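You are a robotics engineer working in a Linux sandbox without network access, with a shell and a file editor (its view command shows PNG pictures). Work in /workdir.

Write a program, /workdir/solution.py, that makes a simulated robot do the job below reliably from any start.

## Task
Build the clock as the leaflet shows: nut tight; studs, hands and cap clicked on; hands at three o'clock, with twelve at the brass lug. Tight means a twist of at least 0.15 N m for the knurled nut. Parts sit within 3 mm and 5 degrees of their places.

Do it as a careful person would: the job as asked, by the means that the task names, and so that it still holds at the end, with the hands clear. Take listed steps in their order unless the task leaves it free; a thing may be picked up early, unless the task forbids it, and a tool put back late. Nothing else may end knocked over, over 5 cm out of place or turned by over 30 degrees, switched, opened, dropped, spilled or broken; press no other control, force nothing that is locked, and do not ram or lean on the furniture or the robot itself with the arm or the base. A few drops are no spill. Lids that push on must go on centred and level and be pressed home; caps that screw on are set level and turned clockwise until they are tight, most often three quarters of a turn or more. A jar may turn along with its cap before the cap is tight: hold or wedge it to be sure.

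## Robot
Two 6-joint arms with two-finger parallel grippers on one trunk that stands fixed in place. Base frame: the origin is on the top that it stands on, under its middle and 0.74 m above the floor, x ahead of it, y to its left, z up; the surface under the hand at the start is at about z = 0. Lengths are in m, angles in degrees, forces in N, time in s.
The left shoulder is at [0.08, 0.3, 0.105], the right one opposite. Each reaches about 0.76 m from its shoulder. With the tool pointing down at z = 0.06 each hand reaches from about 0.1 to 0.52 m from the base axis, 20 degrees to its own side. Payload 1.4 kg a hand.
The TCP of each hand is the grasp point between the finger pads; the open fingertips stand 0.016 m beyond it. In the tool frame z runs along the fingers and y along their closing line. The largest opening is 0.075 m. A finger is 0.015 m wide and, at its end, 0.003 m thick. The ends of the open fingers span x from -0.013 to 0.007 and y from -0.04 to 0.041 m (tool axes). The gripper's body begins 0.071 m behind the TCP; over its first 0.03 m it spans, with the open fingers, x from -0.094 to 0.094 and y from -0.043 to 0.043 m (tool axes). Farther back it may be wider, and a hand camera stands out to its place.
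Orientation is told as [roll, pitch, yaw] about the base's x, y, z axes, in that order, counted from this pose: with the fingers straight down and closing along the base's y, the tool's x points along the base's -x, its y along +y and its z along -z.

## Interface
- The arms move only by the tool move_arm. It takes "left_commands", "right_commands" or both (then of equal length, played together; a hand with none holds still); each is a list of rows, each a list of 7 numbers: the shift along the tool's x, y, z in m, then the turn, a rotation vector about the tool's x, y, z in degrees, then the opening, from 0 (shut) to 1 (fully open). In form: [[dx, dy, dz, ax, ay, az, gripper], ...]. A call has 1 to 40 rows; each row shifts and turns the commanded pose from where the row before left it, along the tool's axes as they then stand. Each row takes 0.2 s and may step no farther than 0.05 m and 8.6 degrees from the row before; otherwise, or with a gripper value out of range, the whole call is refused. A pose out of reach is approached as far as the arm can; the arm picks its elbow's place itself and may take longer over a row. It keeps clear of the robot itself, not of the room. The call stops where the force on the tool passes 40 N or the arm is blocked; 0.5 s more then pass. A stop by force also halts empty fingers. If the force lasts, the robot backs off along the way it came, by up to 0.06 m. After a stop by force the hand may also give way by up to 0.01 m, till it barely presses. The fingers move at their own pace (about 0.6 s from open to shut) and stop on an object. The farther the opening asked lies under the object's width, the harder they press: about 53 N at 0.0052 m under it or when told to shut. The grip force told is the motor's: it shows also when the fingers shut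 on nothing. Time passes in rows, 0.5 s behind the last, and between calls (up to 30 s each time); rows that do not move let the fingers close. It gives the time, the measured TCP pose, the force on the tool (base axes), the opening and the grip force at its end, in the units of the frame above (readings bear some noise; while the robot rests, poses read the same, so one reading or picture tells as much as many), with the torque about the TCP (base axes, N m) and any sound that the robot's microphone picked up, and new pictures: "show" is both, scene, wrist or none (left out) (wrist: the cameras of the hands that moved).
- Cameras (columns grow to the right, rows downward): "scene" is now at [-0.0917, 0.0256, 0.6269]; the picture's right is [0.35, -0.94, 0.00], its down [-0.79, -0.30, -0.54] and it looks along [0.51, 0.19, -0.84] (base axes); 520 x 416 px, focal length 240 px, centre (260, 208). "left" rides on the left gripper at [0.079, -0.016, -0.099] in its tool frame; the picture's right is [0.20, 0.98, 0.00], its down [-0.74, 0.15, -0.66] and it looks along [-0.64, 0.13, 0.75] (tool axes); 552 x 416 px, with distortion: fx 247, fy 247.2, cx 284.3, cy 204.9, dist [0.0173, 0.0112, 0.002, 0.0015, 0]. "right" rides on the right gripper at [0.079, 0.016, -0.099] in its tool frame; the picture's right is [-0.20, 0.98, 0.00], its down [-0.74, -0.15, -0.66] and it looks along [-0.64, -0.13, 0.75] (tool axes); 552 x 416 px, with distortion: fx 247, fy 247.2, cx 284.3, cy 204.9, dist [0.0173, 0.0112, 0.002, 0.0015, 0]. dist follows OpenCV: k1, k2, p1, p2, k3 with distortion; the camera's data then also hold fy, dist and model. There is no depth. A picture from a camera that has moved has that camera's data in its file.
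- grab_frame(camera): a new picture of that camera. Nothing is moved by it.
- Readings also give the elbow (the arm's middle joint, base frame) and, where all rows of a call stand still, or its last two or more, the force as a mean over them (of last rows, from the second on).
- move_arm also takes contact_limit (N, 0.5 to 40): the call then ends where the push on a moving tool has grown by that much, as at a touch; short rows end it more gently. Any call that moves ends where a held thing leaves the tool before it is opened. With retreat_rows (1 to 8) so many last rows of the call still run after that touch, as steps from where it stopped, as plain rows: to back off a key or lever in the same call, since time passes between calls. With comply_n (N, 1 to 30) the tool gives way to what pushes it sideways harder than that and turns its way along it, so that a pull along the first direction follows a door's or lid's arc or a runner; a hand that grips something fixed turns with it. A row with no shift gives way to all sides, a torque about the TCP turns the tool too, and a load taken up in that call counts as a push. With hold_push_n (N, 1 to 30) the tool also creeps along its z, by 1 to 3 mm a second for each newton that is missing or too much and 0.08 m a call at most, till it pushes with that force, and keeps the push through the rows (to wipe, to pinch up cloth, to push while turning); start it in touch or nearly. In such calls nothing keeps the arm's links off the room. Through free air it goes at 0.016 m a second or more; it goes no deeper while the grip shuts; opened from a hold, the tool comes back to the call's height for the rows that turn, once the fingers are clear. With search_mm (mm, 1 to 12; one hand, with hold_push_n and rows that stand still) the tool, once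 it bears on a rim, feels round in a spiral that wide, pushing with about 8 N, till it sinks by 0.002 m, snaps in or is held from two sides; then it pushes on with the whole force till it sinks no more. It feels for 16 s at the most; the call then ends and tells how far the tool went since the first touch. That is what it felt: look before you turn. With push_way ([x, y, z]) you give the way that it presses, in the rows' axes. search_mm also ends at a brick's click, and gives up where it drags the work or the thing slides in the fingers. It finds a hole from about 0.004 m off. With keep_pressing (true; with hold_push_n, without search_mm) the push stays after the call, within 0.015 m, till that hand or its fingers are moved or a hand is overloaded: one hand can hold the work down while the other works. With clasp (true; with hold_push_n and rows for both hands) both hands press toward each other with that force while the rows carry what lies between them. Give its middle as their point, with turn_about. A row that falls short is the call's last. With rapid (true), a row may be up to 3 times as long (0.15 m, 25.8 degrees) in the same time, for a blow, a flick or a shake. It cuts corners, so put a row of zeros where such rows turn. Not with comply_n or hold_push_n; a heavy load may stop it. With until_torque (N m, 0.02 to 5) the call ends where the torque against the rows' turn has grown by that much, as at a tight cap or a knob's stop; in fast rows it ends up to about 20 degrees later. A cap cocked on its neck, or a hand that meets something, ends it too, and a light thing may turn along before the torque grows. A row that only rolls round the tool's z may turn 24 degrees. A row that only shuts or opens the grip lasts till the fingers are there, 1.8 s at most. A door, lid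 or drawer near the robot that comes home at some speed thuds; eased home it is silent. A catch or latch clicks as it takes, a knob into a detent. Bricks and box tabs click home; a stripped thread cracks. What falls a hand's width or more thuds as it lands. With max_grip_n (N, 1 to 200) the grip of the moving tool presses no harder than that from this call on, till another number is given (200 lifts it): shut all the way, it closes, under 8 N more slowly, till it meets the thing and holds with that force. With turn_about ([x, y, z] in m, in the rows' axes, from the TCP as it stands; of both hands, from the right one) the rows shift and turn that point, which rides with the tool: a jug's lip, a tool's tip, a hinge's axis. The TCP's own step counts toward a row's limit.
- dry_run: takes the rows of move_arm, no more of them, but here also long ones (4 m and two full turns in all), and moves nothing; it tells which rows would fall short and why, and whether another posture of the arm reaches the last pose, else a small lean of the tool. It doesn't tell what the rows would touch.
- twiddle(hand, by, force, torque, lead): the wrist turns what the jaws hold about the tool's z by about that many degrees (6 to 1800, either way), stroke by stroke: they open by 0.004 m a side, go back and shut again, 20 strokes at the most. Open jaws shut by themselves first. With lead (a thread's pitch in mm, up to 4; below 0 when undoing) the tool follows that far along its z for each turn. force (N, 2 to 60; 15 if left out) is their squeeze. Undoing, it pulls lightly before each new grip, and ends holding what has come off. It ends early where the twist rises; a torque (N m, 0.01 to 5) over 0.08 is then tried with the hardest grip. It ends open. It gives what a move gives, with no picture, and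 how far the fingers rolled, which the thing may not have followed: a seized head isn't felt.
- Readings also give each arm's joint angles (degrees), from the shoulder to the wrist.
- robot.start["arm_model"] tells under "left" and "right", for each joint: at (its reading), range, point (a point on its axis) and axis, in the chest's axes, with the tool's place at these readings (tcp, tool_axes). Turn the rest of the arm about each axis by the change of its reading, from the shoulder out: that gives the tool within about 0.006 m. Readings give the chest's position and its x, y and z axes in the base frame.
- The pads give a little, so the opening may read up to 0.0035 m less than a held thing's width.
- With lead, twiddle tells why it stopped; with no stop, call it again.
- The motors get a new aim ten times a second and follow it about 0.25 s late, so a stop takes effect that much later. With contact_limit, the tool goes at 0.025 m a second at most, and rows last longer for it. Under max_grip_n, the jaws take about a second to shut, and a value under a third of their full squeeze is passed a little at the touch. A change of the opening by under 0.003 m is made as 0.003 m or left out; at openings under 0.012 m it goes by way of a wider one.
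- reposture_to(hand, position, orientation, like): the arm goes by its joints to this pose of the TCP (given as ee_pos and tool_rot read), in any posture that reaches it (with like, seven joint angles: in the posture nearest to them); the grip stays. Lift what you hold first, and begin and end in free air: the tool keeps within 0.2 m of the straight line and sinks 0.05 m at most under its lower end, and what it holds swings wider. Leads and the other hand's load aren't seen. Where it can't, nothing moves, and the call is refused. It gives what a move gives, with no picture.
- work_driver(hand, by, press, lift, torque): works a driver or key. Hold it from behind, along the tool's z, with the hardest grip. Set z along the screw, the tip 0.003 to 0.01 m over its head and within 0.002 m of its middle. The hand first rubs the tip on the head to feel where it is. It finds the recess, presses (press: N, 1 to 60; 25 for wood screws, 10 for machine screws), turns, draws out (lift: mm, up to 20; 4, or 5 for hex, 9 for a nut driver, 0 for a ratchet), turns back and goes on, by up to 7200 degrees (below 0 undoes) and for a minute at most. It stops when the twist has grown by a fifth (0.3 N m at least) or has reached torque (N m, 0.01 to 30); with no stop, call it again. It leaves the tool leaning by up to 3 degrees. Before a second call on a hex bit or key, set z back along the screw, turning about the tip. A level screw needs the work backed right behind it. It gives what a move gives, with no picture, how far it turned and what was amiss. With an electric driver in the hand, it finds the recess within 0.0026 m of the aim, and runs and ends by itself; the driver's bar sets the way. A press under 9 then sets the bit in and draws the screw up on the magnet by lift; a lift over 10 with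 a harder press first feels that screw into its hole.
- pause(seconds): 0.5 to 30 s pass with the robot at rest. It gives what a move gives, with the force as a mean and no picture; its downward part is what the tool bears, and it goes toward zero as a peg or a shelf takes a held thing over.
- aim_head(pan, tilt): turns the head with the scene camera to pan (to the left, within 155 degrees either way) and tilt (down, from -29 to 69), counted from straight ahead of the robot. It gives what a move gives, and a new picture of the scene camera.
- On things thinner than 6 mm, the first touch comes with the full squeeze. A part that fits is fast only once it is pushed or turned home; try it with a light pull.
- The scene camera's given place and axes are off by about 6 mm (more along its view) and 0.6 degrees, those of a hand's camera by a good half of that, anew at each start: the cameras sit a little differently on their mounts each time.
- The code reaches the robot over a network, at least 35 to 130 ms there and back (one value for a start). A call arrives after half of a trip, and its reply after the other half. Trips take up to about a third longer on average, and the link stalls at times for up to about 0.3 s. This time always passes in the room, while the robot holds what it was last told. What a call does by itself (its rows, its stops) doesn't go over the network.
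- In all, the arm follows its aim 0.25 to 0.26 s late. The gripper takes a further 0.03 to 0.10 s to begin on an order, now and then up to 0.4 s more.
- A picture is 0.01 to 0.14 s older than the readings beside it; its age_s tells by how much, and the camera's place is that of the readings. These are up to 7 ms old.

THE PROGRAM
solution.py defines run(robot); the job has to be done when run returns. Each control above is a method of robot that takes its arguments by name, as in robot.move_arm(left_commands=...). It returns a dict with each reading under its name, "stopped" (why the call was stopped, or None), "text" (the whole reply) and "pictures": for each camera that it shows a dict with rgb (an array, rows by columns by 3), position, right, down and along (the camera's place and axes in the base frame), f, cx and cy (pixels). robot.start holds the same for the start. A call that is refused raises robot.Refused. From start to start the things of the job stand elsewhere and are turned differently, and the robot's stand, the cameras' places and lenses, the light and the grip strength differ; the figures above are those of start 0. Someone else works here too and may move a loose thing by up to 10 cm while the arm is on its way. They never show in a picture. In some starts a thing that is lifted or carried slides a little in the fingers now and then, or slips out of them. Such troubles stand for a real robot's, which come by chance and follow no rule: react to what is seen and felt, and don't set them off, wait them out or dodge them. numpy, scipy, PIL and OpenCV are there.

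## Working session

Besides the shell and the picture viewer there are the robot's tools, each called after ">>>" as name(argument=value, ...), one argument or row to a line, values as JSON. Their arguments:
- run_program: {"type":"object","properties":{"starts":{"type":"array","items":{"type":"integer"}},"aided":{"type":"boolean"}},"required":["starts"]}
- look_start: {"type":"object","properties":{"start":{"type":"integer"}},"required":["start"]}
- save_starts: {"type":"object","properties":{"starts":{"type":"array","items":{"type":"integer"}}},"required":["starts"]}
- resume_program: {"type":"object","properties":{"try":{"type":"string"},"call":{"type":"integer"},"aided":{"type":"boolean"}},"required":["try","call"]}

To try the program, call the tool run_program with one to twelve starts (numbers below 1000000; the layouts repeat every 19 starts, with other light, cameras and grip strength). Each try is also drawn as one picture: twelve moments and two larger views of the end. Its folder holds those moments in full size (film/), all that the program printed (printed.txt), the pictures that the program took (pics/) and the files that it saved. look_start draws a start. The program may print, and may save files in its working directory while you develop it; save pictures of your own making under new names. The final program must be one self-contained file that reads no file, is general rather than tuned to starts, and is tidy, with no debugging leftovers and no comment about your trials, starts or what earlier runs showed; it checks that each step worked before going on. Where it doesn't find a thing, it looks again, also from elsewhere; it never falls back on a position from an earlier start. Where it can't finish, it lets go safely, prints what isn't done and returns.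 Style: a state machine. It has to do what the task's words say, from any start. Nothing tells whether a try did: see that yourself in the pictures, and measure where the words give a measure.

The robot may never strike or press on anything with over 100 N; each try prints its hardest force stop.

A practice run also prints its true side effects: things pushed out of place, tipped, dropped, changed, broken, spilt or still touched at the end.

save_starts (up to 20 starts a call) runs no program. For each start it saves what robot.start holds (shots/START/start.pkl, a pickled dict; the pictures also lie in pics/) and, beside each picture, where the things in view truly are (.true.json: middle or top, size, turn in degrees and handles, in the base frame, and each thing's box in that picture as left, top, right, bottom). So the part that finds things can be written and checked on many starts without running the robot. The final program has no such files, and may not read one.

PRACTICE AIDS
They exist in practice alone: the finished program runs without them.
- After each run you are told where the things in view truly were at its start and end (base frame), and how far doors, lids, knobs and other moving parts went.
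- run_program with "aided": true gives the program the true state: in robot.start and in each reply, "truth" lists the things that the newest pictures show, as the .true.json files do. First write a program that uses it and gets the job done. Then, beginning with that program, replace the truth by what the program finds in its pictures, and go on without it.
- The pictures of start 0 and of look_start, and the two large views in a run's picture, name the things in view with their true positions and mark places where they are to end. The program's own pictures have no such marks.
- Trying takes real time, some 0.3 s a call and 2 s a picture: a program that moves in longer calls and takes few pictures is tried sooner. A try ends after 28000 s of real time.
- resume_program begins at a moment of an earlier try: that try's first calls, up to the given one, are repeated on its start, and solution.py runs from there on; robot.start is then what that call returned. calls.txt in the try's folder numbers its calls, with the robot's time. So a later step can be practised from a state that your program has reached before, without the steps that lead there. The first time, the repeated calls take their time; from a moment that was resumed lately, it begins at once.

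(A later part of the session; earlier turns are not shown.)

```bash
cd /workdir && ls && wc -l src/*.py && cat src/a_geom.py src/d_arm.py
```

```text
dev
pics
runs
shots
solution.py
src
start0
  101 src/a_geom.py
  214 src/b_vision.py
  148 src/c_models.py
   41 src/c_survey.py
  342 src/d_arm.py
  225 src/e_bench.py
  138 src/f_rig.py
  467 src/g_job.py
 1676 total
from collections import namedtuple
from enum import Enum, auto
from itertools import product

import cv2
import numpy as np
from scipy.spatial.transform import Rotation

MM = 0.001
DEG = np.pi / 180
UP = np.array([0, 0, 1.0])
TOOL_DOWN = np.diag([-1.0, 1.0, -1.0])


# ---------------------------------------------------------------- geometry

def rotation(vector):
    return cv2.Rodrigues(np.asarray(vector, float))[0]


def rotation_vector(matrix):
    return Rotation.from_matrix(matrix[:3, :3]).as_rotvec()


def frame(place=(0, 0, 0), axes=np.eye(3)):
    pose = np.eye(4)
    pose[:3, :3], pose[:3, 3] = axes, place
    return pose


def shift(x=0.0, y=0.0, z=0.0):
    return frame((x, y, z))


def turn(x=0.0, y=0.0, z=0.0):
    return frame(axes=rotation((x, y, z)))


def at(x, y, z=0.0, yaw=0.0):
    """A level pose, given in mm and degrees."""
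    return shift(x * MM, y * MM, z * MM) @ turn(z=yaw * DEG)


def inverse(pose):
    return frame(-pose[:3, :3].T @ pose[:3, 3], pose[:3, :3].T)


def carry(pose, points):
    return np.asarray(points, float) @ pose[:3, :3].T + pose[:3, 3]


def nudge(pose, step):
    """The pose shifted by step[:3] and turned by step[3:], both in its own axes."""
    return pose @ frame(step[:3], rotation(step[3:]))


def difference(start, end):
    """The step that nudges start to end."""
    between = inverse(start) @ end
    return np.r_[between[:3, 3], rotation_vector(between)]


def heading(pose):
    return np.arctan2(pose[1, 0], pose[0, 0])


def tilt(pose):
    return float(np.arccos(np.clip(pose[2, 2], -1, 1)))


def levelled(pose):
    return frame(pose[:3, 3]) @ turn(z=heading(pose))


def level(yaw):
    return np.array([np.cos(yaw), np.sin(yaw), 0.0])


def wrap(angle, period=2 * np.pi):
    return (angle + period / 2) % period - period / 2


def norm(vector):
    return float(np.linalg.norm(vector))


def post_gaps(balls, posts):
    """The least distance between balls (x, y, z, radius) and upright cylinders (x, y, radius, top)."""
    across = np.linalg.norm(balls[:, None, :2] - posts[:, :2], axis=2) - posts[:, 2]
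    above = balls[:, 2:3] - posts[:, 3]
    return (np.hypot(np.maximum(across, 0), np.maximum(above, 0)) - balls[:, 3:]).min(initial=1)


def ball_gaps(balls, others):
    return (np.linalg.norm(balls[:, None, :3] - others[:, :3], axis=2) - balls[:, 3:] - others[:, 3]).min()


def square_up(columns):
    u, _, vt = np.linalg.svd(np.array(columns, float).T)
    return u @ vt


# ---------------------------------------------------------------- the arms and their calibration

POSE_UNITS = np.array([MM, MM, MM, DEG, DEG, DEG])
FULL_OPENING = 0.075
ROLLS = np.array(sorted(range(-105, 106, 15), key=abs)) * DEG


class Setback(Exception):
    """A step has not worked out; the message tells what was seen or felt."""


def upright(tip, yaw, lean=0.0):
    """The tool pose with the fingertips at tip, the camera looking along yaw, the fingers leaning that way."""
    return frame(tip) @ turn(z=yaw) @ turn(y=-lean) @ frame(axes=TOOL_DOWN) @ shift(z=-FINGERTIP * MM)


def sideways(tip, yaw, dip, side):
    """The tool pose with one finger above the other, pointing along yaw and down by dip."""
    return upright(tip, yaw, np.pi / 2 - dip) @ turn(z=side * np.pi / 2)


def rim_pinch(face, yaw, dip, side):
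    """The tool pose with the fingers above and below the rim of the face, pointing at its middle."""
    return sideways(face[:3, 3] + 0.002 * UP - 0.067 * level(yaw), yaw, dip, side)


def tip_of(tool):
    return carry(tool, (0, 0, FINGERTIP * MM))


class Arm:
    """One arm. Poses are true poses: `errors` holds what is known of how its readings are off
    (six joint offsets, a shift of the whole arm, and the shift and turn of its camera's mount)."""

    ERROR_SPREAD = np.r_[np.array([0.6, 0.7, 0.7, 3, 3, 3]) * DEG, [4 * MM] * 6, [0.4 * DEG] * 3]
    STIFFNESS = np.array([80, 80, 80, 10, 10, 10])
    WRIST = np.array([-44, 0, -166]) * MM
    HULL = np.array([(-12, 0, -25, 24), (-25, 0, -55, 34), (-30, 0, -85, 40), (-60, 0, -85, 40), (-44, 0, -130, 38),
                     (-44, 0, -170, 45), (30, 0, -110, 25), (80, 0, -105, 30)]) * MM

    def __init__(self, robot, side):
        self.robot, self.side, self.reply = robot, side, robot.start
        model, chest = robot.start['arm_model'][side], np.array(robot.start['chest position'])
        self.real = [i for i, axis in enumerate(model['axis']) if norm(axis) > 0.5]
        self.first = np.radians(model['at'])[self.real]
        self.limits = np.radians(model['range'])[self.real]
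        self.pivots = np.array(model['point'])[self.real] + chest
        self.axes = np.array([np.array(model['axis'][i]) / norm(model['axis'][i]) for i in self.real])
        self.first_tool = frame(np.array(model['tcp']) + chest, square_up(model['tool_axes']))
        self.mount = inverse(self.read_tool()) @ Picture(robot.start['pictures'][side]).pose
        self.errors = np.zeros(15)
        self.aim = self.read_tool()
        self.trim = np.zeros(6)
        self.grip = 1.0
        self.load = (0.0, np.zeros(3))
        self.heard = ''
        self.joints = self.first
        self._note(robot.start)

    # -- kinematics

    def _links(self, joints):
        axes, place = np.eye(3), np.zeros(3)
        pivots, directions = np.empty((6, 3)), np.empty((6, 3))
        for i in range(6):
            pivots[i], directions[i] = axes @ self.pivots[i] + place, axes @ self.axes[i]
            axes = axes @ rotation(self.axes[i] * (joints[i] - self.first[i]))
            place = pivots[i] - axes @ self.pivots[i]
        return frame(place, axes) @ self.first_tool, pivots, directions

    def chain(self, joints):
        """The tool pose at these joint angles, and the Jacobian."""
        tool, pivots, directions = self._links(joints)
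        return tool, np.vstack([np.cross(directions, tool[:3, 3] - pivots).T, directions.T])

    def hull(self, joints):
        """Balls (x, y, z, radius) that fill the hand, then the forearm, then the upper arm."""
        tool, pivots, _ = self._links(joints)
        links = np.vstack([np.linspace(pivots[3], pivots[2], 6), np.linspace(pivots[2], pivots[1], 6)])
        return np.vstack([np.c_[carry(tool, self.HULL[:, :3]), self.HULL[:, 3]], np.c_[links, [0.045] * 12]])

    def unchain(self, tool, joints):
        """Joint angles near the given ones that give this tool pose, or None."""
        for _ in range(25):
            now, jacobian = self.chain(joints)
            miss = np.r_[tool[:3, 3] - now[:3, 3], rotation_vector(tool @ now.T)]
            if np.abs(miss).max() < 2e-5:
                return joints
            step = jacobian.T @ np.linalg.solve(jacobian @ jacobian.T + 1e-6 * np.eye(6), miss)
            joints = joints + step * min(1, 0.4 / np.abs(step).max())
        return None

    def _offsets(self, joints, errors):
        """Joint offsets, with the wrist's sag under the gripper's weight, and the arm's shift."""
        tool, jacobian = self.chain(joints)
        lever = -(jacobian[2] + np.cross(jacobian[3:].T, tool[:3, :3] @ (-0.044, 0, -0.1))[:, 2])
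        sag = np.array([0, 0, 0, 0.1, 0.05, 0]) * lever
        drift = self.chain(self.first + errors[:6])[0][:3, 3] - self.first_tool[:3, 3]
        return errors[:6] + sag, errors[6:9] - drift

    def tool_at(self, joints, errors=None):
        offsets, moved = self._offsets(joints, self.errors if errors is None else errors)
        return frame(moved) @ self.chain(joints + offsets)[0]

    def camera_at(self, joints, errors):
        return self.tool_at(joints, errors) @ nudge(np.eye(4), errors[9:]) @ self.mount

    def solve(self, tool, seed=None):
        """The joint readings at which the tool truly has this pose, or None."""
        joints = self.joints if seed is None else seed
        for _ in range(2):
            offsets, moved = self._offsets(joints, self.errors)
            joints = self.unchain(frame(-moved) @ tool, joints + offsets)
            if joints is None:
                return None
            joints = joints - offsets
        return joints

    def margin(self, joints):
        """How far the joints are from their nearest limit."""
        if joints is None:
            return -np.pi
        return float(np.minimum(joints - self.limits[:, 0], self.limits[:, 1] - joints).min())

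    def bearing(self, point):
        return float(np.arctan2(point[1] - self.pivots[0, 1], point[0] - self.pivots[0, 0]))

    def posture(self, tool):
        """The joint readings for a pose, with the elbow up."""
        bearing = self.bearing(carry(tool, self.WRIST))
        local = rotation((0, 0, -bearing)) @ tool[:3, :3]
        pitch, swerve = np.arctan2(local[0, 2], local[2, 2]) % (2 * np.pi), np.arcsin(np.clip(local[1, 2], -1, 1))
        roll = heading(rotation((swerve, 0, 0)) @ rotation((0, -pitch, 0)) @ local)
        mirror = np.sign(self.axes[0, 2])
        seed = np.array([mirror * bearing, 0.5, 1.6, pitch - 2.1, np.pi / 2 - mirror * swerve, mirror * roll])
        if abs(roll) > self.limits[5, 1] + 5 * DEG:
            return None
        return self.solve(tool, seed)

    def drawn_in(self, joints):
        """The posture with the same hand, lifted and close to the shoulder."""
        inward = joints.copy()
        inward[1:4] = 7 * DEG, 93 * DEG, joints[1:4].sum() - 100 * DEG
        return np.clip(inward, self.limits[:, 0] + 4 * DEG, self.limits[:, 1] - 4 * DEG)

    # -- readings

    def read_tool(self):
        angles = Rotation.from_euler('xyz', self.reply[self.side + '_tool_rot'], degrees=True)
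        return frame(self.reply[self.side + '_ee_pos'], angles.as_matrix() @ TOOL_DOWN)

    def _note(self, reply):
        self.reply = reply
        self.heard += str(reply.get('heard') or '')
        rough = np.radians(reply[self.side + '_joint angles'])[self.real]
        exact = self.unchain(self.read_tool(), rough)
        self.joints = rough if exact is None else exact

    @property
    def tool(self):
        return self.tool_at(self.joints)

    def lowest(self, tool):
        """The height of the lowest point of the fingers at a pose."""
        return min(carry(tool, finger.corners)[:, 2].min() for finger in fingertips(self.opening))

    @property
    def opening(self):
        return self.reply[self.side + '_opening']

    def look(self):
        reply = self.robot.grab_frame(camera=self.side)
        picture = Picture(reply['pictures'][self.side])
        picture.joints, picture.pose = self.joints, self.camera_at(self.joints, self.errors)
        picture.cover = [carry(self.tool, piece) for piece in gripper_shape(self.opening)]
        return picture

    # -- moving

    def _send(self, aims, rest=1, **options):
        """Send the arm through these poses of its readings. False where a torque asked for has ended it."""
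        rows, last = [], self.aim
        for aim in aims:
            step = difference(last, aim)
            pieces = int(max(norm(step[:3]) / 0.045, norm(step[3:]) / (8.4 * DEG))) + 1
            rows += [nudge(last, step * piece / pieces) for piece in range(1, pieces + 1)]
            last = aim
        rows += [last] * rest
        for first in range(0, len(rows), 40):
            commands = []
            for row in rows[first:first + 40]:
                step = difference(self.aim, row)
                commands.append([*map(float, step[:3]), *map(float, np.degrees(step[3:])), self.grip])
                self.aim = row
            self._note(self.robot.move_arm(**{self.side + '_commands': commands}, **options))
            stopped = self.reply['stopped'] or ('out of reach' if 'out of reach' in self.reply['text'] else None)
            if stopped:
                self.aim = self.read_tool()
                if 'torque grew' in stopped:
                    return False
                raise Setback('the %s hand did not get there (%s)' % (self.side, stopped))
        return True

    def _aim_for(self, joints, push=0.0):
        """What to command so that the soft joints come to these readings, bearing the load and pressing down."""
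        tool, jacobian = self.chain(joints)
        wrench = sum(force * np.r_[UP, np.cross(tool[:3, :3] @ point, UP)]
                     for force, point in (self.load, (-push, (0, 0, FINGERTIP * MM))))
        return self.chain(joints + self.trim + jacobian.T @ wrench / self.STIFFNESS)[0]

    def glide(self, *tools, pace=0.02, push=0.0, **options):
        """Go straight from pose to pose, pace at most in a row; with push, pressing down by that force."""
        joints, aims = self.joints, [self.aim]
        for tool in tools:
            joints = self.solve(tool, joints)
            if self.margin(joints) < 0:
                raise Setback('the %s hand cannot reach the place' % self.side)
            start, step = aims[-1], difference(aims[-1], self._aim_for(joints, push))
            count = int(max(norm(step[:3]) / pace, norm(step[3:]) / (8.3 * DEG))) + 1
            aims += [nudge(start, step * i / count) for i in range(1, count + 1)]
        return self._send(aims[1:], **options)

    def swing(self, *postures):
        """Go from posture to posture by way of the joints, and no lower than the straight lines between them."""
        aims, self.trim = [], np.zeros(6)
        for start, end in zip((self.joints, *postures), postures):
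            ends = self.chain(start)[0], self.chain(end)[0]
            count = int(max(norm(difference(*ends)[:3]) / 0.022, np.abs(end - start).max() / (5.5 * DEG))) + 2
            for share in np.arange(1, count + 1) / count:
                share = share - 0.6 * np.sin(2 * np.pi * share) / (2 * np.pi)
                between = start + (end - start) * share
                tool = self.chain(between)[0]
                dip = ends[0][2, 3] * (1 - share) + ends[1][2, 3] * share - tool[2, 3]
                raised = self.unchain(shift(z=max(0, dip)) @ tool, between)
                aims.append(self._aim_for(raised if self.margin(raised) > 2 * DEG else between))
        self._send(aims)

    def correct(self, tool, gain=0.5):
        """Allow from now on for how far the joints' friction has left the tool from this pose."""
        self.trim = np.clip(self.trim + gain * (self.solve(tool) - self.joints), -3 * DEG, 3 * DEG)

    def settle(self, tool, within=0.6 * MM):
        """Go to a pose close by, again and again until the fingertips are there."""
        for _ in range(6):
            self.glide(tool, pace=0.01, rest=0)
            miss = tip_of(self.tool) - tip_of(tool)
            log('   settle', (miss / MM).round(1))
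            if max(norm(miss[:2]), 0.7 * abs(miss[2])) < within:
                return True
            self.correct(tool)
        return False

    def lower(self, tool, heights=(10, 4), within=0.6 * MM):
        """Come down to a pose in steps (mm above it), correcting on the way."""
        for height in heights:
            stop = shift(z=height * MM) @ tool
            self.glide(stop, pace=0.01, rest=0)
            self.correct(stop)
        return self.settle(tool, within)

    def touch(self, tool, deepest):
        """Feel down from a pose in short steps; tells whether something bears the hand."""
        for depth in np.arange(0, deepest, 2 * MM):
            self.glide(shift(z=-depth) @ tool, pace=0.003, rest=0)
            lag = self.tool[2, 3] - tool[2, 3] + depth
            log('   touch', depth / MM, lag / MM, self.reply[self.side + '_force'])
            if lag > 3.2 * MM:
                return True
        return False

    def rise(self, height):
        """Lift the hand straight up by this much, or as far as the arm reaches."""
        for part in np.arange(height, 0, -0.004):
            tool = shift(z=part) @ self.tool
            if self.margin(self.solve(tool)) > 1.5 * DEG:
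                return self.glide(tool, rest=0)
        return False

    def set_grip(self, width, wait=True):
        self.grip = float(np.clip(width / FULL_OPENING, 0, 1))
        if wait:
            self._send([], rest=3)

    def holds(self, width):
        return self.grip == 0 and -3.6 * MM < self.opening - width < 1.2 * MM


class Calibration:
    """A Kalman filter over both arms' errors and the places of the things that stand still."""

    def __init__(self, arms):
        self.arms = {arm.side: (arm, slice(15 * i, 15 * i + 15)) for i, arm in enumerate(arms)}
        self.state = np.zeros(30)
        self.doubt = np.diag(np.tile(Arm.ERROR_SPREAD, 2) ** 2)
        self.marks = {}

    def add_mark(self, name, pose):
        """Start, or start again, to follow a thing that lies flat on the table."""
        if name not in self.marks:
            self.marks[name] = slice(len(self.state), len(self.state) + 3)
            self.state, self.doubt = np.pad(self.state, (0, 3)), np.pad(self.doubt, (0, 3))
        own = self.marks[name]
        self.state[own] = *pose[:2, 3], heading(pose)
        self.doubt[own], self.doubt[:, own] = 0, 0
        self.doubt[own, own] = np.diag([15 * MM, 15 * MM, 4 * DEG]) ** 2

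    def loosen(self, name):
        """Allow for a thing having been nudged."""
        self.doubt[self.marks[name], self.marks[name]] += np.diag([2 * MM, 2 * MM, 1.5 * DEG]) ** 2

    def mark(self, name, state=None):
        x, y, yaw = (self.state if state is None else state)[self.marks[name]]
        return shift(x, y) @ turn(z=yaw)

    def _update(self, misfit, noise):
        state = self.state
        for _ in range(2):
            now = misfit(state)
            rates = np.array([misfit(state + 1e-5 * unit) - now for unit in np.eye(len(state))]).T / 1e-5
            spread = rates @ self.doubt @ rates.T + noise
            gain = self.doubt @ rates.T @ np.linalg.inv(spread)
            surprise = now + rates @ (self.state - state)
            state = self.state - gain @ surprise
        if surprise @ np.linalg.solve(spread, surprise) > 60:
            return False
        self.state, self.doubt = state, self.doubt - gain @ spread @ gain.T
        for arm, own in self.arms.values():
            arm.errors = self.state[own].copy()
        return True

    def saw_mark(self, arm, name, picture, fit):
        own, seen = self.arms[arm.side][1], inverse(picture.pose) @ fit.pose
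        noise = np.linalg.inv(fit.weight + np.eye(6)) + np.diag(([0.5, 0.5, 0.3, 0.15, 0.15, 0.2] * POSE_UNITS) ** 2)
        return self._update(lambda state: difference(self.mark(name, state),
                                                     arm.camera_at(picture.joints, state[own]) @ seen), noise)

    def saw_fingers(self, arm, picture, fit):
        own, seen = self.arms[arm.side][1], inverse(picture.pose) @ fit.pose
        noise = 2 * np.linalg.inv(fit.weight[:3, :3] + np.eye(3)) + np.eye(3) * (0.15 * MM) ** 2
        return self._update(lambda state: (nudge(np.eye(4), state[own][9:]) @ arm.mount @ seen)[:3, 3], noise)
```

```bash
cd /workdir && cat src/g_job.py
```

```text
# ---------------------------------------------------------------- the job

class State(Enum):
    SURVEY = auto()
    CALIBRATE = auto()
    CHOOSE = auto()
    FIND = auto()
    PICK = auto()
    HAND_OVER = auto()
    SET_ON = auto()
    LET_GO = auto()
    TIGHTEN = auto()
    SNAP = auto()
    PRESS = auto()
    LIFT_FACE = auto()
    LAY_FACE = auto()
    TURN_FACE = auto()
    INSPECT = auto()
    RECOVER = auto()
    FINISH = auto()
    END = auto()


def spiral(pitch, count):
    """Evenly spread places round a middle, the nearest first."""
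    index = np.arange(count)
    return pitch * 0.55 * np.sqrt(index)[:, None] * np.c_[np.cos(2.4 * index), np.sin(2.4 * index)]


class Job:
    """The state machine. Each state is a method that returns the next state, or raises a Setback."""

    def __init__(self, robot):
        self.robot, self.rig = robot, Rig(robot)
        self.name = None
        self.arm = self.rig.left
        self.held = None
        self.width = None
        self.whereabouts = None
        self.target = None
        self.likely = {}
        self.setbacks = []

    @property
    def part(self):
        return PARTS[self.name]

    def run(self, state=State.SURVEY):
        while state is not State.END:
            log_state(self, state)
            try:
                state = getattr(self, state.name.lower())()
            except (Setback, self.robot.Refused) as setback:
                log('SETBACK', self.name, setback)
                self.setbacks.append((self.name, str(setback)))
                state = State.END if state is State.FINISH else State.RECOVER

    # -- getting to know the bench

    def survey(self):
        for pan in (10, -15, 35):
            self.likely = self.rig.scan(pan)
            if all(self.likely[name] for name in ('case', 'board', 'face', 'movement')):
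                self.rig.places.update({name: poses[0] for name, poses in self.likely.items() if poses})
                self.rig.places['stand'] = self.rig.places['face'] @ at(0, 0, -STAND_TOP)
                return State.CALIBRATE
        raise Setback('the case, the board, the face and the movement are not all in sight')

    def calibrate(self):
        rig = self.rig
        views = [(0, 0.1, 0), (70, 0.08, 0.02), (-70, 0.08, 0.02), (0, 0.065, 0.02)]
        for arm, own, far in ((rig.right, 'board', 'case'), (rig.left, 'case', 'board')):
            if rig.study(arm, own, views) < 2:
                raise Setback('the %s is not to be made out' % own)
            rig.study(arm, far, [(0, 0.1, 0.02)])
            if arm.side not in rig.fingers_seen:
                raise Setback('the %s camera does not show the fingers' % arm.side)
        rig.places.update({name: rig.places['board'] @ part.stock for name, part in PARTS.items()
                           if part.stock is not None})
        return State.CHOOSE

    def choose(self):
        self.name = next((name for name in PARTS if name not in self.rig.fitted), None)
        if self.name is None:
            return State.FINISH
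        return State.FIND if self.part.stock is None else State.PICK

    def find(self):
        rig = self.rig
        for guess in self.likely[self.name]:
            picture = rig.look_at(guess[:3, 3], 0.09)
            if picture is None:
                continue
            if self.name == 'face':
                fit = fit_face(picture, frame(guess[:3, 3]), LYING * 2, 45, 45)
            else:
                fit = recognise(picture, MOVEMENT, turnings(guess, 10), LYING * 2, 40)
            log('find', self.name, fit.quality, pp(fit.pose), near(self.name, fit.pose))
            if fit.quality > 0.6:
                rig.places[self.name] = levelled(fit.pose)
                return State.LIFT_FACE if self.name == 'face' else State.PICK
        raise Setback('the %s is not to be found' % self.name)

    # -- taking parts to the case

    def pick(self):
        rig, name = self.rig, self.name
        arm, grasp, self.target = rig.plan_pick(name)
        by_spindle = name == 'movement' and self.target is not None
        self.arm, self.width = arm, (9.5 if by_spindle else self.part.width) * MM
        place = rig.places[name]
        ground = rig.ground(place[:3, 3])

        def see(guess, reach):
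            found = rig.see_part(picture, name, guess, reach)
            if found is None:
                raise Setback('the %s is not where it lay' % name)
            return found

        rig.park(rig.other(arm))
        arm.set_grip(self.width + GRIP_ROOM + 0.003 * (name == 'movement'), wait=False)
        rig.travel(arm, shift(z=0.05 if name == 'movement' else 0.035) @ place @ grasp)
        picture = arm.look()
        board = rig.see_board(picture) if ground == BOARD_TOP * MM else None
        if board is not None:
            place = levelled(board @ inverse(rig.places['board']) @ place)
        expected, place = place, see(place, 35 if board is None else 14)
        if norm((place - expected)[:2, 3]) > 0.012 or abs(difference(expected, place)[5]) > 10 * DEG:
            rig.places[name] = frame((place - expected)[:3, 3]) @ frame(rig.places[name][:3, 3], place[:3, :3])
            return State.PICK
        arm.glide(shift(z=0.012) @ place @ grasp, pace=0.01, rest=0)
        arm.correct(shift(z=0.012) @ place @ grasp)
        ground += (place - rig.places[name])[2, 3]
        low = shift(z=ground + 0.004 - arm.lowest(place @ grasp)) @ place @ grasp
        if not by_spindle and arm.touch(low, 0.017):
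            picture = arm.look()
            log('  ground off', (arm.lowest(arm.tool) - ground) / MM)
            place = see(shift(z=arm.lowest(arm.tool) - ground + 0.5 * MM) @ place, 16)
        arm.lower(place @ grasp, (4,))
        arm.set_grip(0)
        log_arm(arm, 'grip')
        if not arm.holds(self.width):
            raise Setback('the fingers did not close on the %s' % name)
        picture = arm.look()
        self.held = inverse(arm.tool) @ see(place, 6)
        log('held', pp(self.held))
        self.whereabouts = rig.places.pop(name)[:3, 3]
        arm.glide(shift(z=0.02) @ arm.tool, pace=0.008, rest=0)
        return State.SET_ON if self.target is None else State.HAND_OVER

    def check_grip(self):
        if not self.arm.holds(self.width):
            raise Setback('the %s has slipped out of the fingers' % self.name)

    def hang(self):
        """How far the held part reaches below the fingertips."""
        return max(0.0, tip_of(self.arm.tool)[2] - (self.arm.tool @ self.held)[2, 3])

    def release(self, width, rise=0.035):
        self.arm.glide(self.arm.tool, rest=0)
        self.arm.set_grip(width)
        self.held = None
        self.arm.rise(rise)

    def hand_over(self):
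        arm, tool = self.arm, self.target @ inverse(self.held)
        self.rig.travel(arm, shift(z=0.014) @ tool, self.hang())
        arm.correct(shift(z=0.014) @ tool)
        self.check_grip()
        arm.touch(shift(z=0.002) @ tool, 0.015)
        log_arm(arm, 'put')
        self.release(arm.opening + 0.018, 0.045)
        self.rig.places[self.name] = resting(self.name, self.target)
        return State.PICK

    def sight(self):
        """Look at the held part and the clock together: the picture, the part's pose, and the clock's fit."""
        self.check_grip()
        picture = self.arm.look()
        case = self.rig.see_clock(picture, placed(self.part.model, self.arm.tool @ self.held))
        self.check_hold(picture, placed(clock(self.rig.fitted), case.pose))
        return picture, self.arm.tool @ self.held, case

    def check_hold(self, picture, scenery):
        """See whether the part has slid in the fingers, and if so, where to."""
        tool, model = self.arm.tool, placed(self.part.model, self.held)
        steady = fit_before(picture, model, tool, STEADY, 0, scenery)
        fits = [fit_before(picture, model, tool @ turn(y=pitch * DEG), SLIPPED, 12, scenery) for pitch in (0, -7, 7)]
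        fit = max(fits, key=lambda each: each.quality + 0.05 * (each is fits[0]))
        log('in hand', steady.quality, fit.quality, fit.count, difference(tool, fit.pose) / POSE_UNITS, near(self.name, fit.pose @ self.held))
        if fit.quality > max(0.65, steady.quality + 0.15):
            log('  SLID')
            self.held = inverse(tool) @ fit.pose @ self.held

    def above_seat(self, height, offset=(0, 0)):
        """The tool pose that holds the part this many mm above its seat."""
        return shift(*offset, height * MM) @ self.target @ inverse(self.held)

    def height(self):
        return ((self.arm.tool @ self.held)[2, 3] - self.target[2, 3]) / MM

    def aim_at(self, seat, share=1.0):
        """Move the target toward a seat as a picture has shown it."""
        turned = wrap(heading(seat) - heading(self.target)) if self.name in POINTED else 0.0
        self.target = frame(share * (seat - self.target)[:3, 3]) @ self.target @ turn(z=share * turned)

    def set_on(self):
        rig, arm, part = self.rig, self.arm, self.part
        self.target = rig.case @ part.seat
        if self.name not in POINTED:
            facing = heading(inverse(self.held) @ frame(axes=TOOL_DOWN))
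            self.target = frame(self.target[:3, 3]) @ turn(z=arm.bearing(self.target[:3, 3]) - facing)
        rig.travel(arm, self.above_seat(part.ledges[0] + 17), self.hang())
        picture, pose, case = self.sight()
        seat = rig.seat_by_picture(picture, self.name, case.pose, placed(part.model, pose))
        rig.follow_case(picture, case)
        self.aim_at(arm.camera_at(picture.joints, arm.errors) @ inverse(picture.pose) @ case.pose @ seat)
        if part.probe:
            self.probe(seat)
        self.thread_on(seat)
        return {'movement': State.LET_GO, 'washer': State.LET_GO, 'nut': State.TIGHTEN}.get(self.name, State.SNAP)

    def probe(self, seat):
        """Rest the part beside its way in. Its height is then known, so that a picture tells just where it is."""
        arm, ledge = self.arm, self.part.ledges[0]
        aside = self.part.probe * MM * arm.tool[:2, 1]
        arm.glide(self.above_seat(ledge + 7, aside), pace=0.005, rest=0)
        arm.correct(self.above_seat(ledge + 7, aside))
        if not arm.touch(self.above_seat(ledge - 1, aside), 0.009) or abs(self.height() - ledge) > 5:
            raise Setback('the %s does not come to rest where it should' % self.name)
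        log('  probed', self.height() - ledge)
        picture, pose, case = self.sight()
        self.aim_at(case.pose @ seat)
        ray = pose[:3, 3] - picture.pose[:3, 3]
        self.held = inverse(arm.tool) @ frame(ray * (ledge - self.height()) * MM / ray[2]) @ pose
        log('  held', pp(self.held), 'aside', aside / MM, 'at', ((arm.tool @ self.held) - self.target)[:2, 3] / MM)

    def thread_on(self, seat):
        """Lower the part past its ledges. Where it catches, aim better, and at where the way in is likeliest now."""
        ledges, aim, gain = list(self.part.ledges), np.zeros(2), 0.7
        spots = spiral(0.3 * MM, 400)
        odds = (1 + (np.linalg.norm(spots, axis=1) / (0.9 * MM)) ** 2) ** -2
        for _ in range(45):
            spot = spots[odds.argmax()]
            while self.passes(ledges[0], aim + spot):
                del ledges[0]
                if not ledges:
                    return
            miss = (self.arm.tool @ self.held - self.target)[:2, 3] - spot
            seen = self.sight()[2].pose @ seat
            caught = (self.arm.tool @ self.held - seen)[:2, 3]
            log('  caught', caught / MM, 'spot', spot / MM, 'miss', miss / MM, 'aim', aim / MM)
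            for place, share in ((caught, 0.75), (spot, 0.2)):
                odds *= 1 - share * np.exp(-0.5 * (np.linalg.norm(spots - place, axis=1) / (0.45 * MM)) ** 2)
            seen[2, 3] = self.target[2, 3]
            self.aim_at(seen, 0.5)
            aim, gain = np.clip(aim - gain * miss, -5 * MM, 5 * MM), 0.45
        raise Setback('the %s does not go on' % self.name)

    def passes(self, ledge, offset):
        """Come down gently on a ledge from above; tells whether the part has gone past it."""
        self.arm.glide(self.above_seat(ledge + 7, offset), pace=0.01, rest=0)
        for depth in (5, 8):
            self.arm.glide(self.above_seat(ledge - depth, offset), pace=0.003, rest=0)
            log('  peck', ledge, 'h', self.height() - ledge, 'at', (self.arm.tool @ self.held - self.target)[:2, 3] / MM, self.arm.reply['left_force'])
            if self.height() < ledge - min(3.0, 0.4 * ledge):
                return True
            if self.height() > ledge - 0.8:
                break
        return False

    # -- making parts fast

    def let_go(self):
        self.arm.glide(self.above_seat(-3), pace=0.003)
        log('  seated', self.height())
        self.release((self.part.width + 12) * MM)
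        return State.INSPECT

    def tighten(self):
        arm, axis = self.arm, self.target[:3, 3] + 2.7 * MM * UP
        arm.glide(self.above_seat(3), pace=0.003)
        log('  nut at', self.height())
        self.held = None

        def tool(angle):
            return upright(axis, arm.bearing(axis) + angle * DEG)

        def twist():
            return arm.reply['left_ft_torque'][2]

        friction = [0.0]
        for _ in range(20):
            arm.glide(arm.tool, rest=0)
            arm.set_grip(0.036)
            now = wrap(heading(arm.tool @ frame(axes=TOOL_DOWN)) - arm.bearing(axis)) / DEG
            arm.glide(*map(tool, np.linspace(now, 100, 14)[1:]), rest=0)
            arm.settle(tool(100), MM)
            arm.set_grip(0)
            log_arm(arm, 'nut grip')
            if not arm.holds(0.023):
                axis[2] += MM
                continue
            if arm.glide(*map(tool, np.linspace(100, -95, 26)[1:]), push=2.5, until_torque=0.2):
                friction.append(twist())
                log_arm(arm, 'stroke')
                continue
            now = wrap(heading(arm.tool @ frame(axes=TOOL_DOWN)) - arm.bearing(axis)) / DEG
            for angle in np.arange(now - 2, max(now - 45, -112), -3):
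                arm.glide(tool(angle))
                log_arm(arm, 'twist')
                if twist() - np.median(friction) > 0.27:
                    self.release(0.04)
                    return State.INSPECT
        raise Setback('the nut does not get tight')

    def push_home(self, tool, forces):
        """Press harder and harder until a click is heard."""
        self.arm.heard = ''
        for force in forces:
            self.arm.glide(tool, push=force, pace=0.005)
            log('  push', force, (tip_of(self.arm.tool) - tip_of(tool)) / MM, self.arm.reply['left_force'], self.arm.heard)
            if self.arm.heard:
                return True
        return False

    def snap(self):
        offset = (self.arm.tool @ self.held - self.target)[:2, 3]
        tool, self.held = self.above_seat(0, offset), None
        clicked = self.push_home(tool, (8, 13, 18, 22))
        self.release((self.part.width + 14) * MM, 0.02)
        return State.INSPECT if clicked else State.PRESS

    def press(self):
        arm = self.arm
        top = max(solid.corners[:, 2].max() for solid in self.part.model)
        tool = upright(self.target[:3, 3] + (top + MM) * UP, heading(arm.tool @ frame(axes=TOOL_DOWN)))
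        arm.set_grip(0.0095 if self.name in HANDS else 0)
        arm.lower(shift(z=0.005) @ tool, (6,))
        clicked = self.push_home(tool, (10, 20, 26, 31, 35))
        arm.glide(shift(z=0.015) @ tool)
        if not clicked:
            raise Setback('the %s does not click on' % self.name)
        return State.INSPECT

    # -- the face

    def lift_face(self):
        rig = self.rig
        arm, side, yaw, dip, laid = rig.plan_face()
        self.arm, self.width, face = arm, 8 * MM, rig.places['face']
        rig.park(rig.other(arm))
        arm.set_grip(0.032, wait=False)
        rig.travel(arm, shift(z=0.07) @ rim_pinch(face, yaw, dip, side) @ shift(z=-0.035), 0.03)
        fit = fit_model(arm.look(), FACE, face, UNSURE, 25)
        log('face by holder', fit.quality, fit.count, difference(face, fit.pose) / POSE_UNITS)
        if fit.quality < 0.5:
            raise Setback('the face is not where it lay')
        pinch = rim_pinch(fit.pose, yaw, dip, side)
        arm.glide(pinch @ shift(z=-0.035), rest=0)
        arm.correct(pinch @ shift(z=-0.035))
        arm.glide(pinch, pace=0.008)
        log('at rim', difference(pinch, arm.tool) / POSE_UNITS)
        arm.glide(shift(z=0.01) @ pinch, rest=0)
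        arm.set_grip(0, wait=False)
        arm.glide(frame(0.008 * level(yaw) + 0.085 * UP) @ pinch, pace=0.008)
        log_arm(arm, 'lifted')
        if not arm.holds(self.width):
            raise Setback('the fingers did not close on the face')
        self.held = inverse(sideways((0, 0, 0), yaw, 0, side)) @ frame(0.066 * level(yaw) - 0.004 * UP, face[:3, :3])
        self.target = laid
        arm.load = (1.4, self.held[:3, 3])
        del rig.places['face']
        return State.LAY_FACE

    def lay_face(self):
        rig, arm, laid = self.rig, self.arm, self.target
        watcher, middle = rig.other(arm), rig.case[:3, 3]
        side = np.sign(arm.tool[2, 1])
        square = heading(sideways((0, 0, 0), laid, 0, side) @ self.held)

        def tool(height):
            return (frame(middle + height * UP) @ turn(*(LAYING_DIP * level(laid + np.pi / 2))) @ turn(z=square)
                    @ inverse(self.held))

        rig.travel(arm, tool(0.09), 0.04)
        watcher.set_grip(FULL_OPENING, wait=False)
        rig.travel(watcher, rig.watching(watcher, middle), 0.075)
        spread, reach = UNSURE, 30
        for height in (0.072, 0.066, 0.06, 0.056, LAYING_HEIGHT):
            fit = fit_face(watcher.look(), arm.tool @ self.held, spread, reach)
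            log('face held', difference(arm.tool @ self.held, fit.pose) / POSE_UNITS, pp(inverse(rig.case) @ fit.pose))
            if fit.quality < 0.5:
                raise Setback('the face is not to be seen in the fingers')
            self.held, spread, reach = inverse(arm.tool) @ fit.pose, [2, 2, 1, 1, 1, 2] * POSE_UNITS, 6
            twist = wrap(heading(rig.case) - heading(fit.pose), np.pi / 2)
            square = heading(fit.pose) + twist * (abs(twist) < 7 * DEG)
            if height > LAYING_HEIGHT:
                arm.lower(tool(height), (10, 4) if height > 0.07 else (0,))
        arm.glide(tool(LAYING_HEIGHT), pace=0.003)
        log('laid', pp(inverse(rig.case) @ arm.tool @ self.held))
        arm.load, self.held = (0.0, np.zeros(3)), None
        arm.set_grip(0.03)
        arm.glide(arm.tool @ shift(z=-0.035), pace=0.005)
        arm.glide(shift(z=0.06) @ arm.tool, rest=0)
        rig.park(arm)
        return State.TURN_FACE

    def turn_face(self):
        rig = self.rig
        picture = rig.look_at(rig.case[:3, 3], 0.1)
        fit = fit_face(picture, rig.case @ shift(z=0.033), UNSURE, 20, 45)
        lying = inverse(rig.case) @ fit.pose
        log('face lies', pp(lying))
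        if fit.quality < 0.5 or lying[2, 3] > (RIM + 4) * MM:
            raise Setback('the face has not gone down over the pins')
        rig.fitted.append('face')
        return State.CHOOSE

    # -- checking

    def inspect(self):
        rig, arm = self.rig, self.arm
        arm.set_grip(0.05, wait=False)
        arm.rise(0.09 - tip_of(arm.tool)[2])
        picture = arm.look()
        case = rig.see_clock(picture, placed(self.part.model, rig.case @ self.part.seat)).pose
        seat = case @ self.part.seat
        fit = fit_before(picture, self.part.model, seat, LYING, 8, placed(clock(rig.fitted), case))
        off = difference(seat, fit.pose)
        log('inspect', self.name, fit.quality, off / POSE_UNITS, near(self.name, fit.pose))
        if fit.quality < 0.45 or norm(off[:2]) > 2.5 * MM or (self.name in POINTED and abs(off[5]) > 4 * DEG):
            raise Setback('the %s does not sit at its place' % self.name)
        rig.fitted.append(self.name)
        return State.CHOOSE

    def recover(self):
        rig, arm = self.rig, self.arm
        log_arm(arm, 'recover')
        if sum(name == self.name for name, _ in self.setbacks) > 3:
            return State.FINISH
        if self.name is None:
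            return State.SURVEY
        if self.held is not None and arm.holds(self.width):
            arm.rise(0.045)
            if self.name == 'face':
                return State.LAY_FACE
            self.target = rig.handover_place(arm, self.name, inverse(self.held))
            return State.HAND_OVER
        arm.load = (0.0, np.zeros(3))
        log_loss(self)
        self.release(arm.opening + 0.012, 0.045)
        if self.name in ('movement', 'face'):
            self.likely = rig.scan(10)
            return State.FIND
        return State.PICK if self.name in rig.places else State.FINISH

    def finish(self):
        for arm in (self.rig.left, self.rig.right):
            self.rig.park(arm)
        return State.END


def run(robot):
    Job(robot).run()
```

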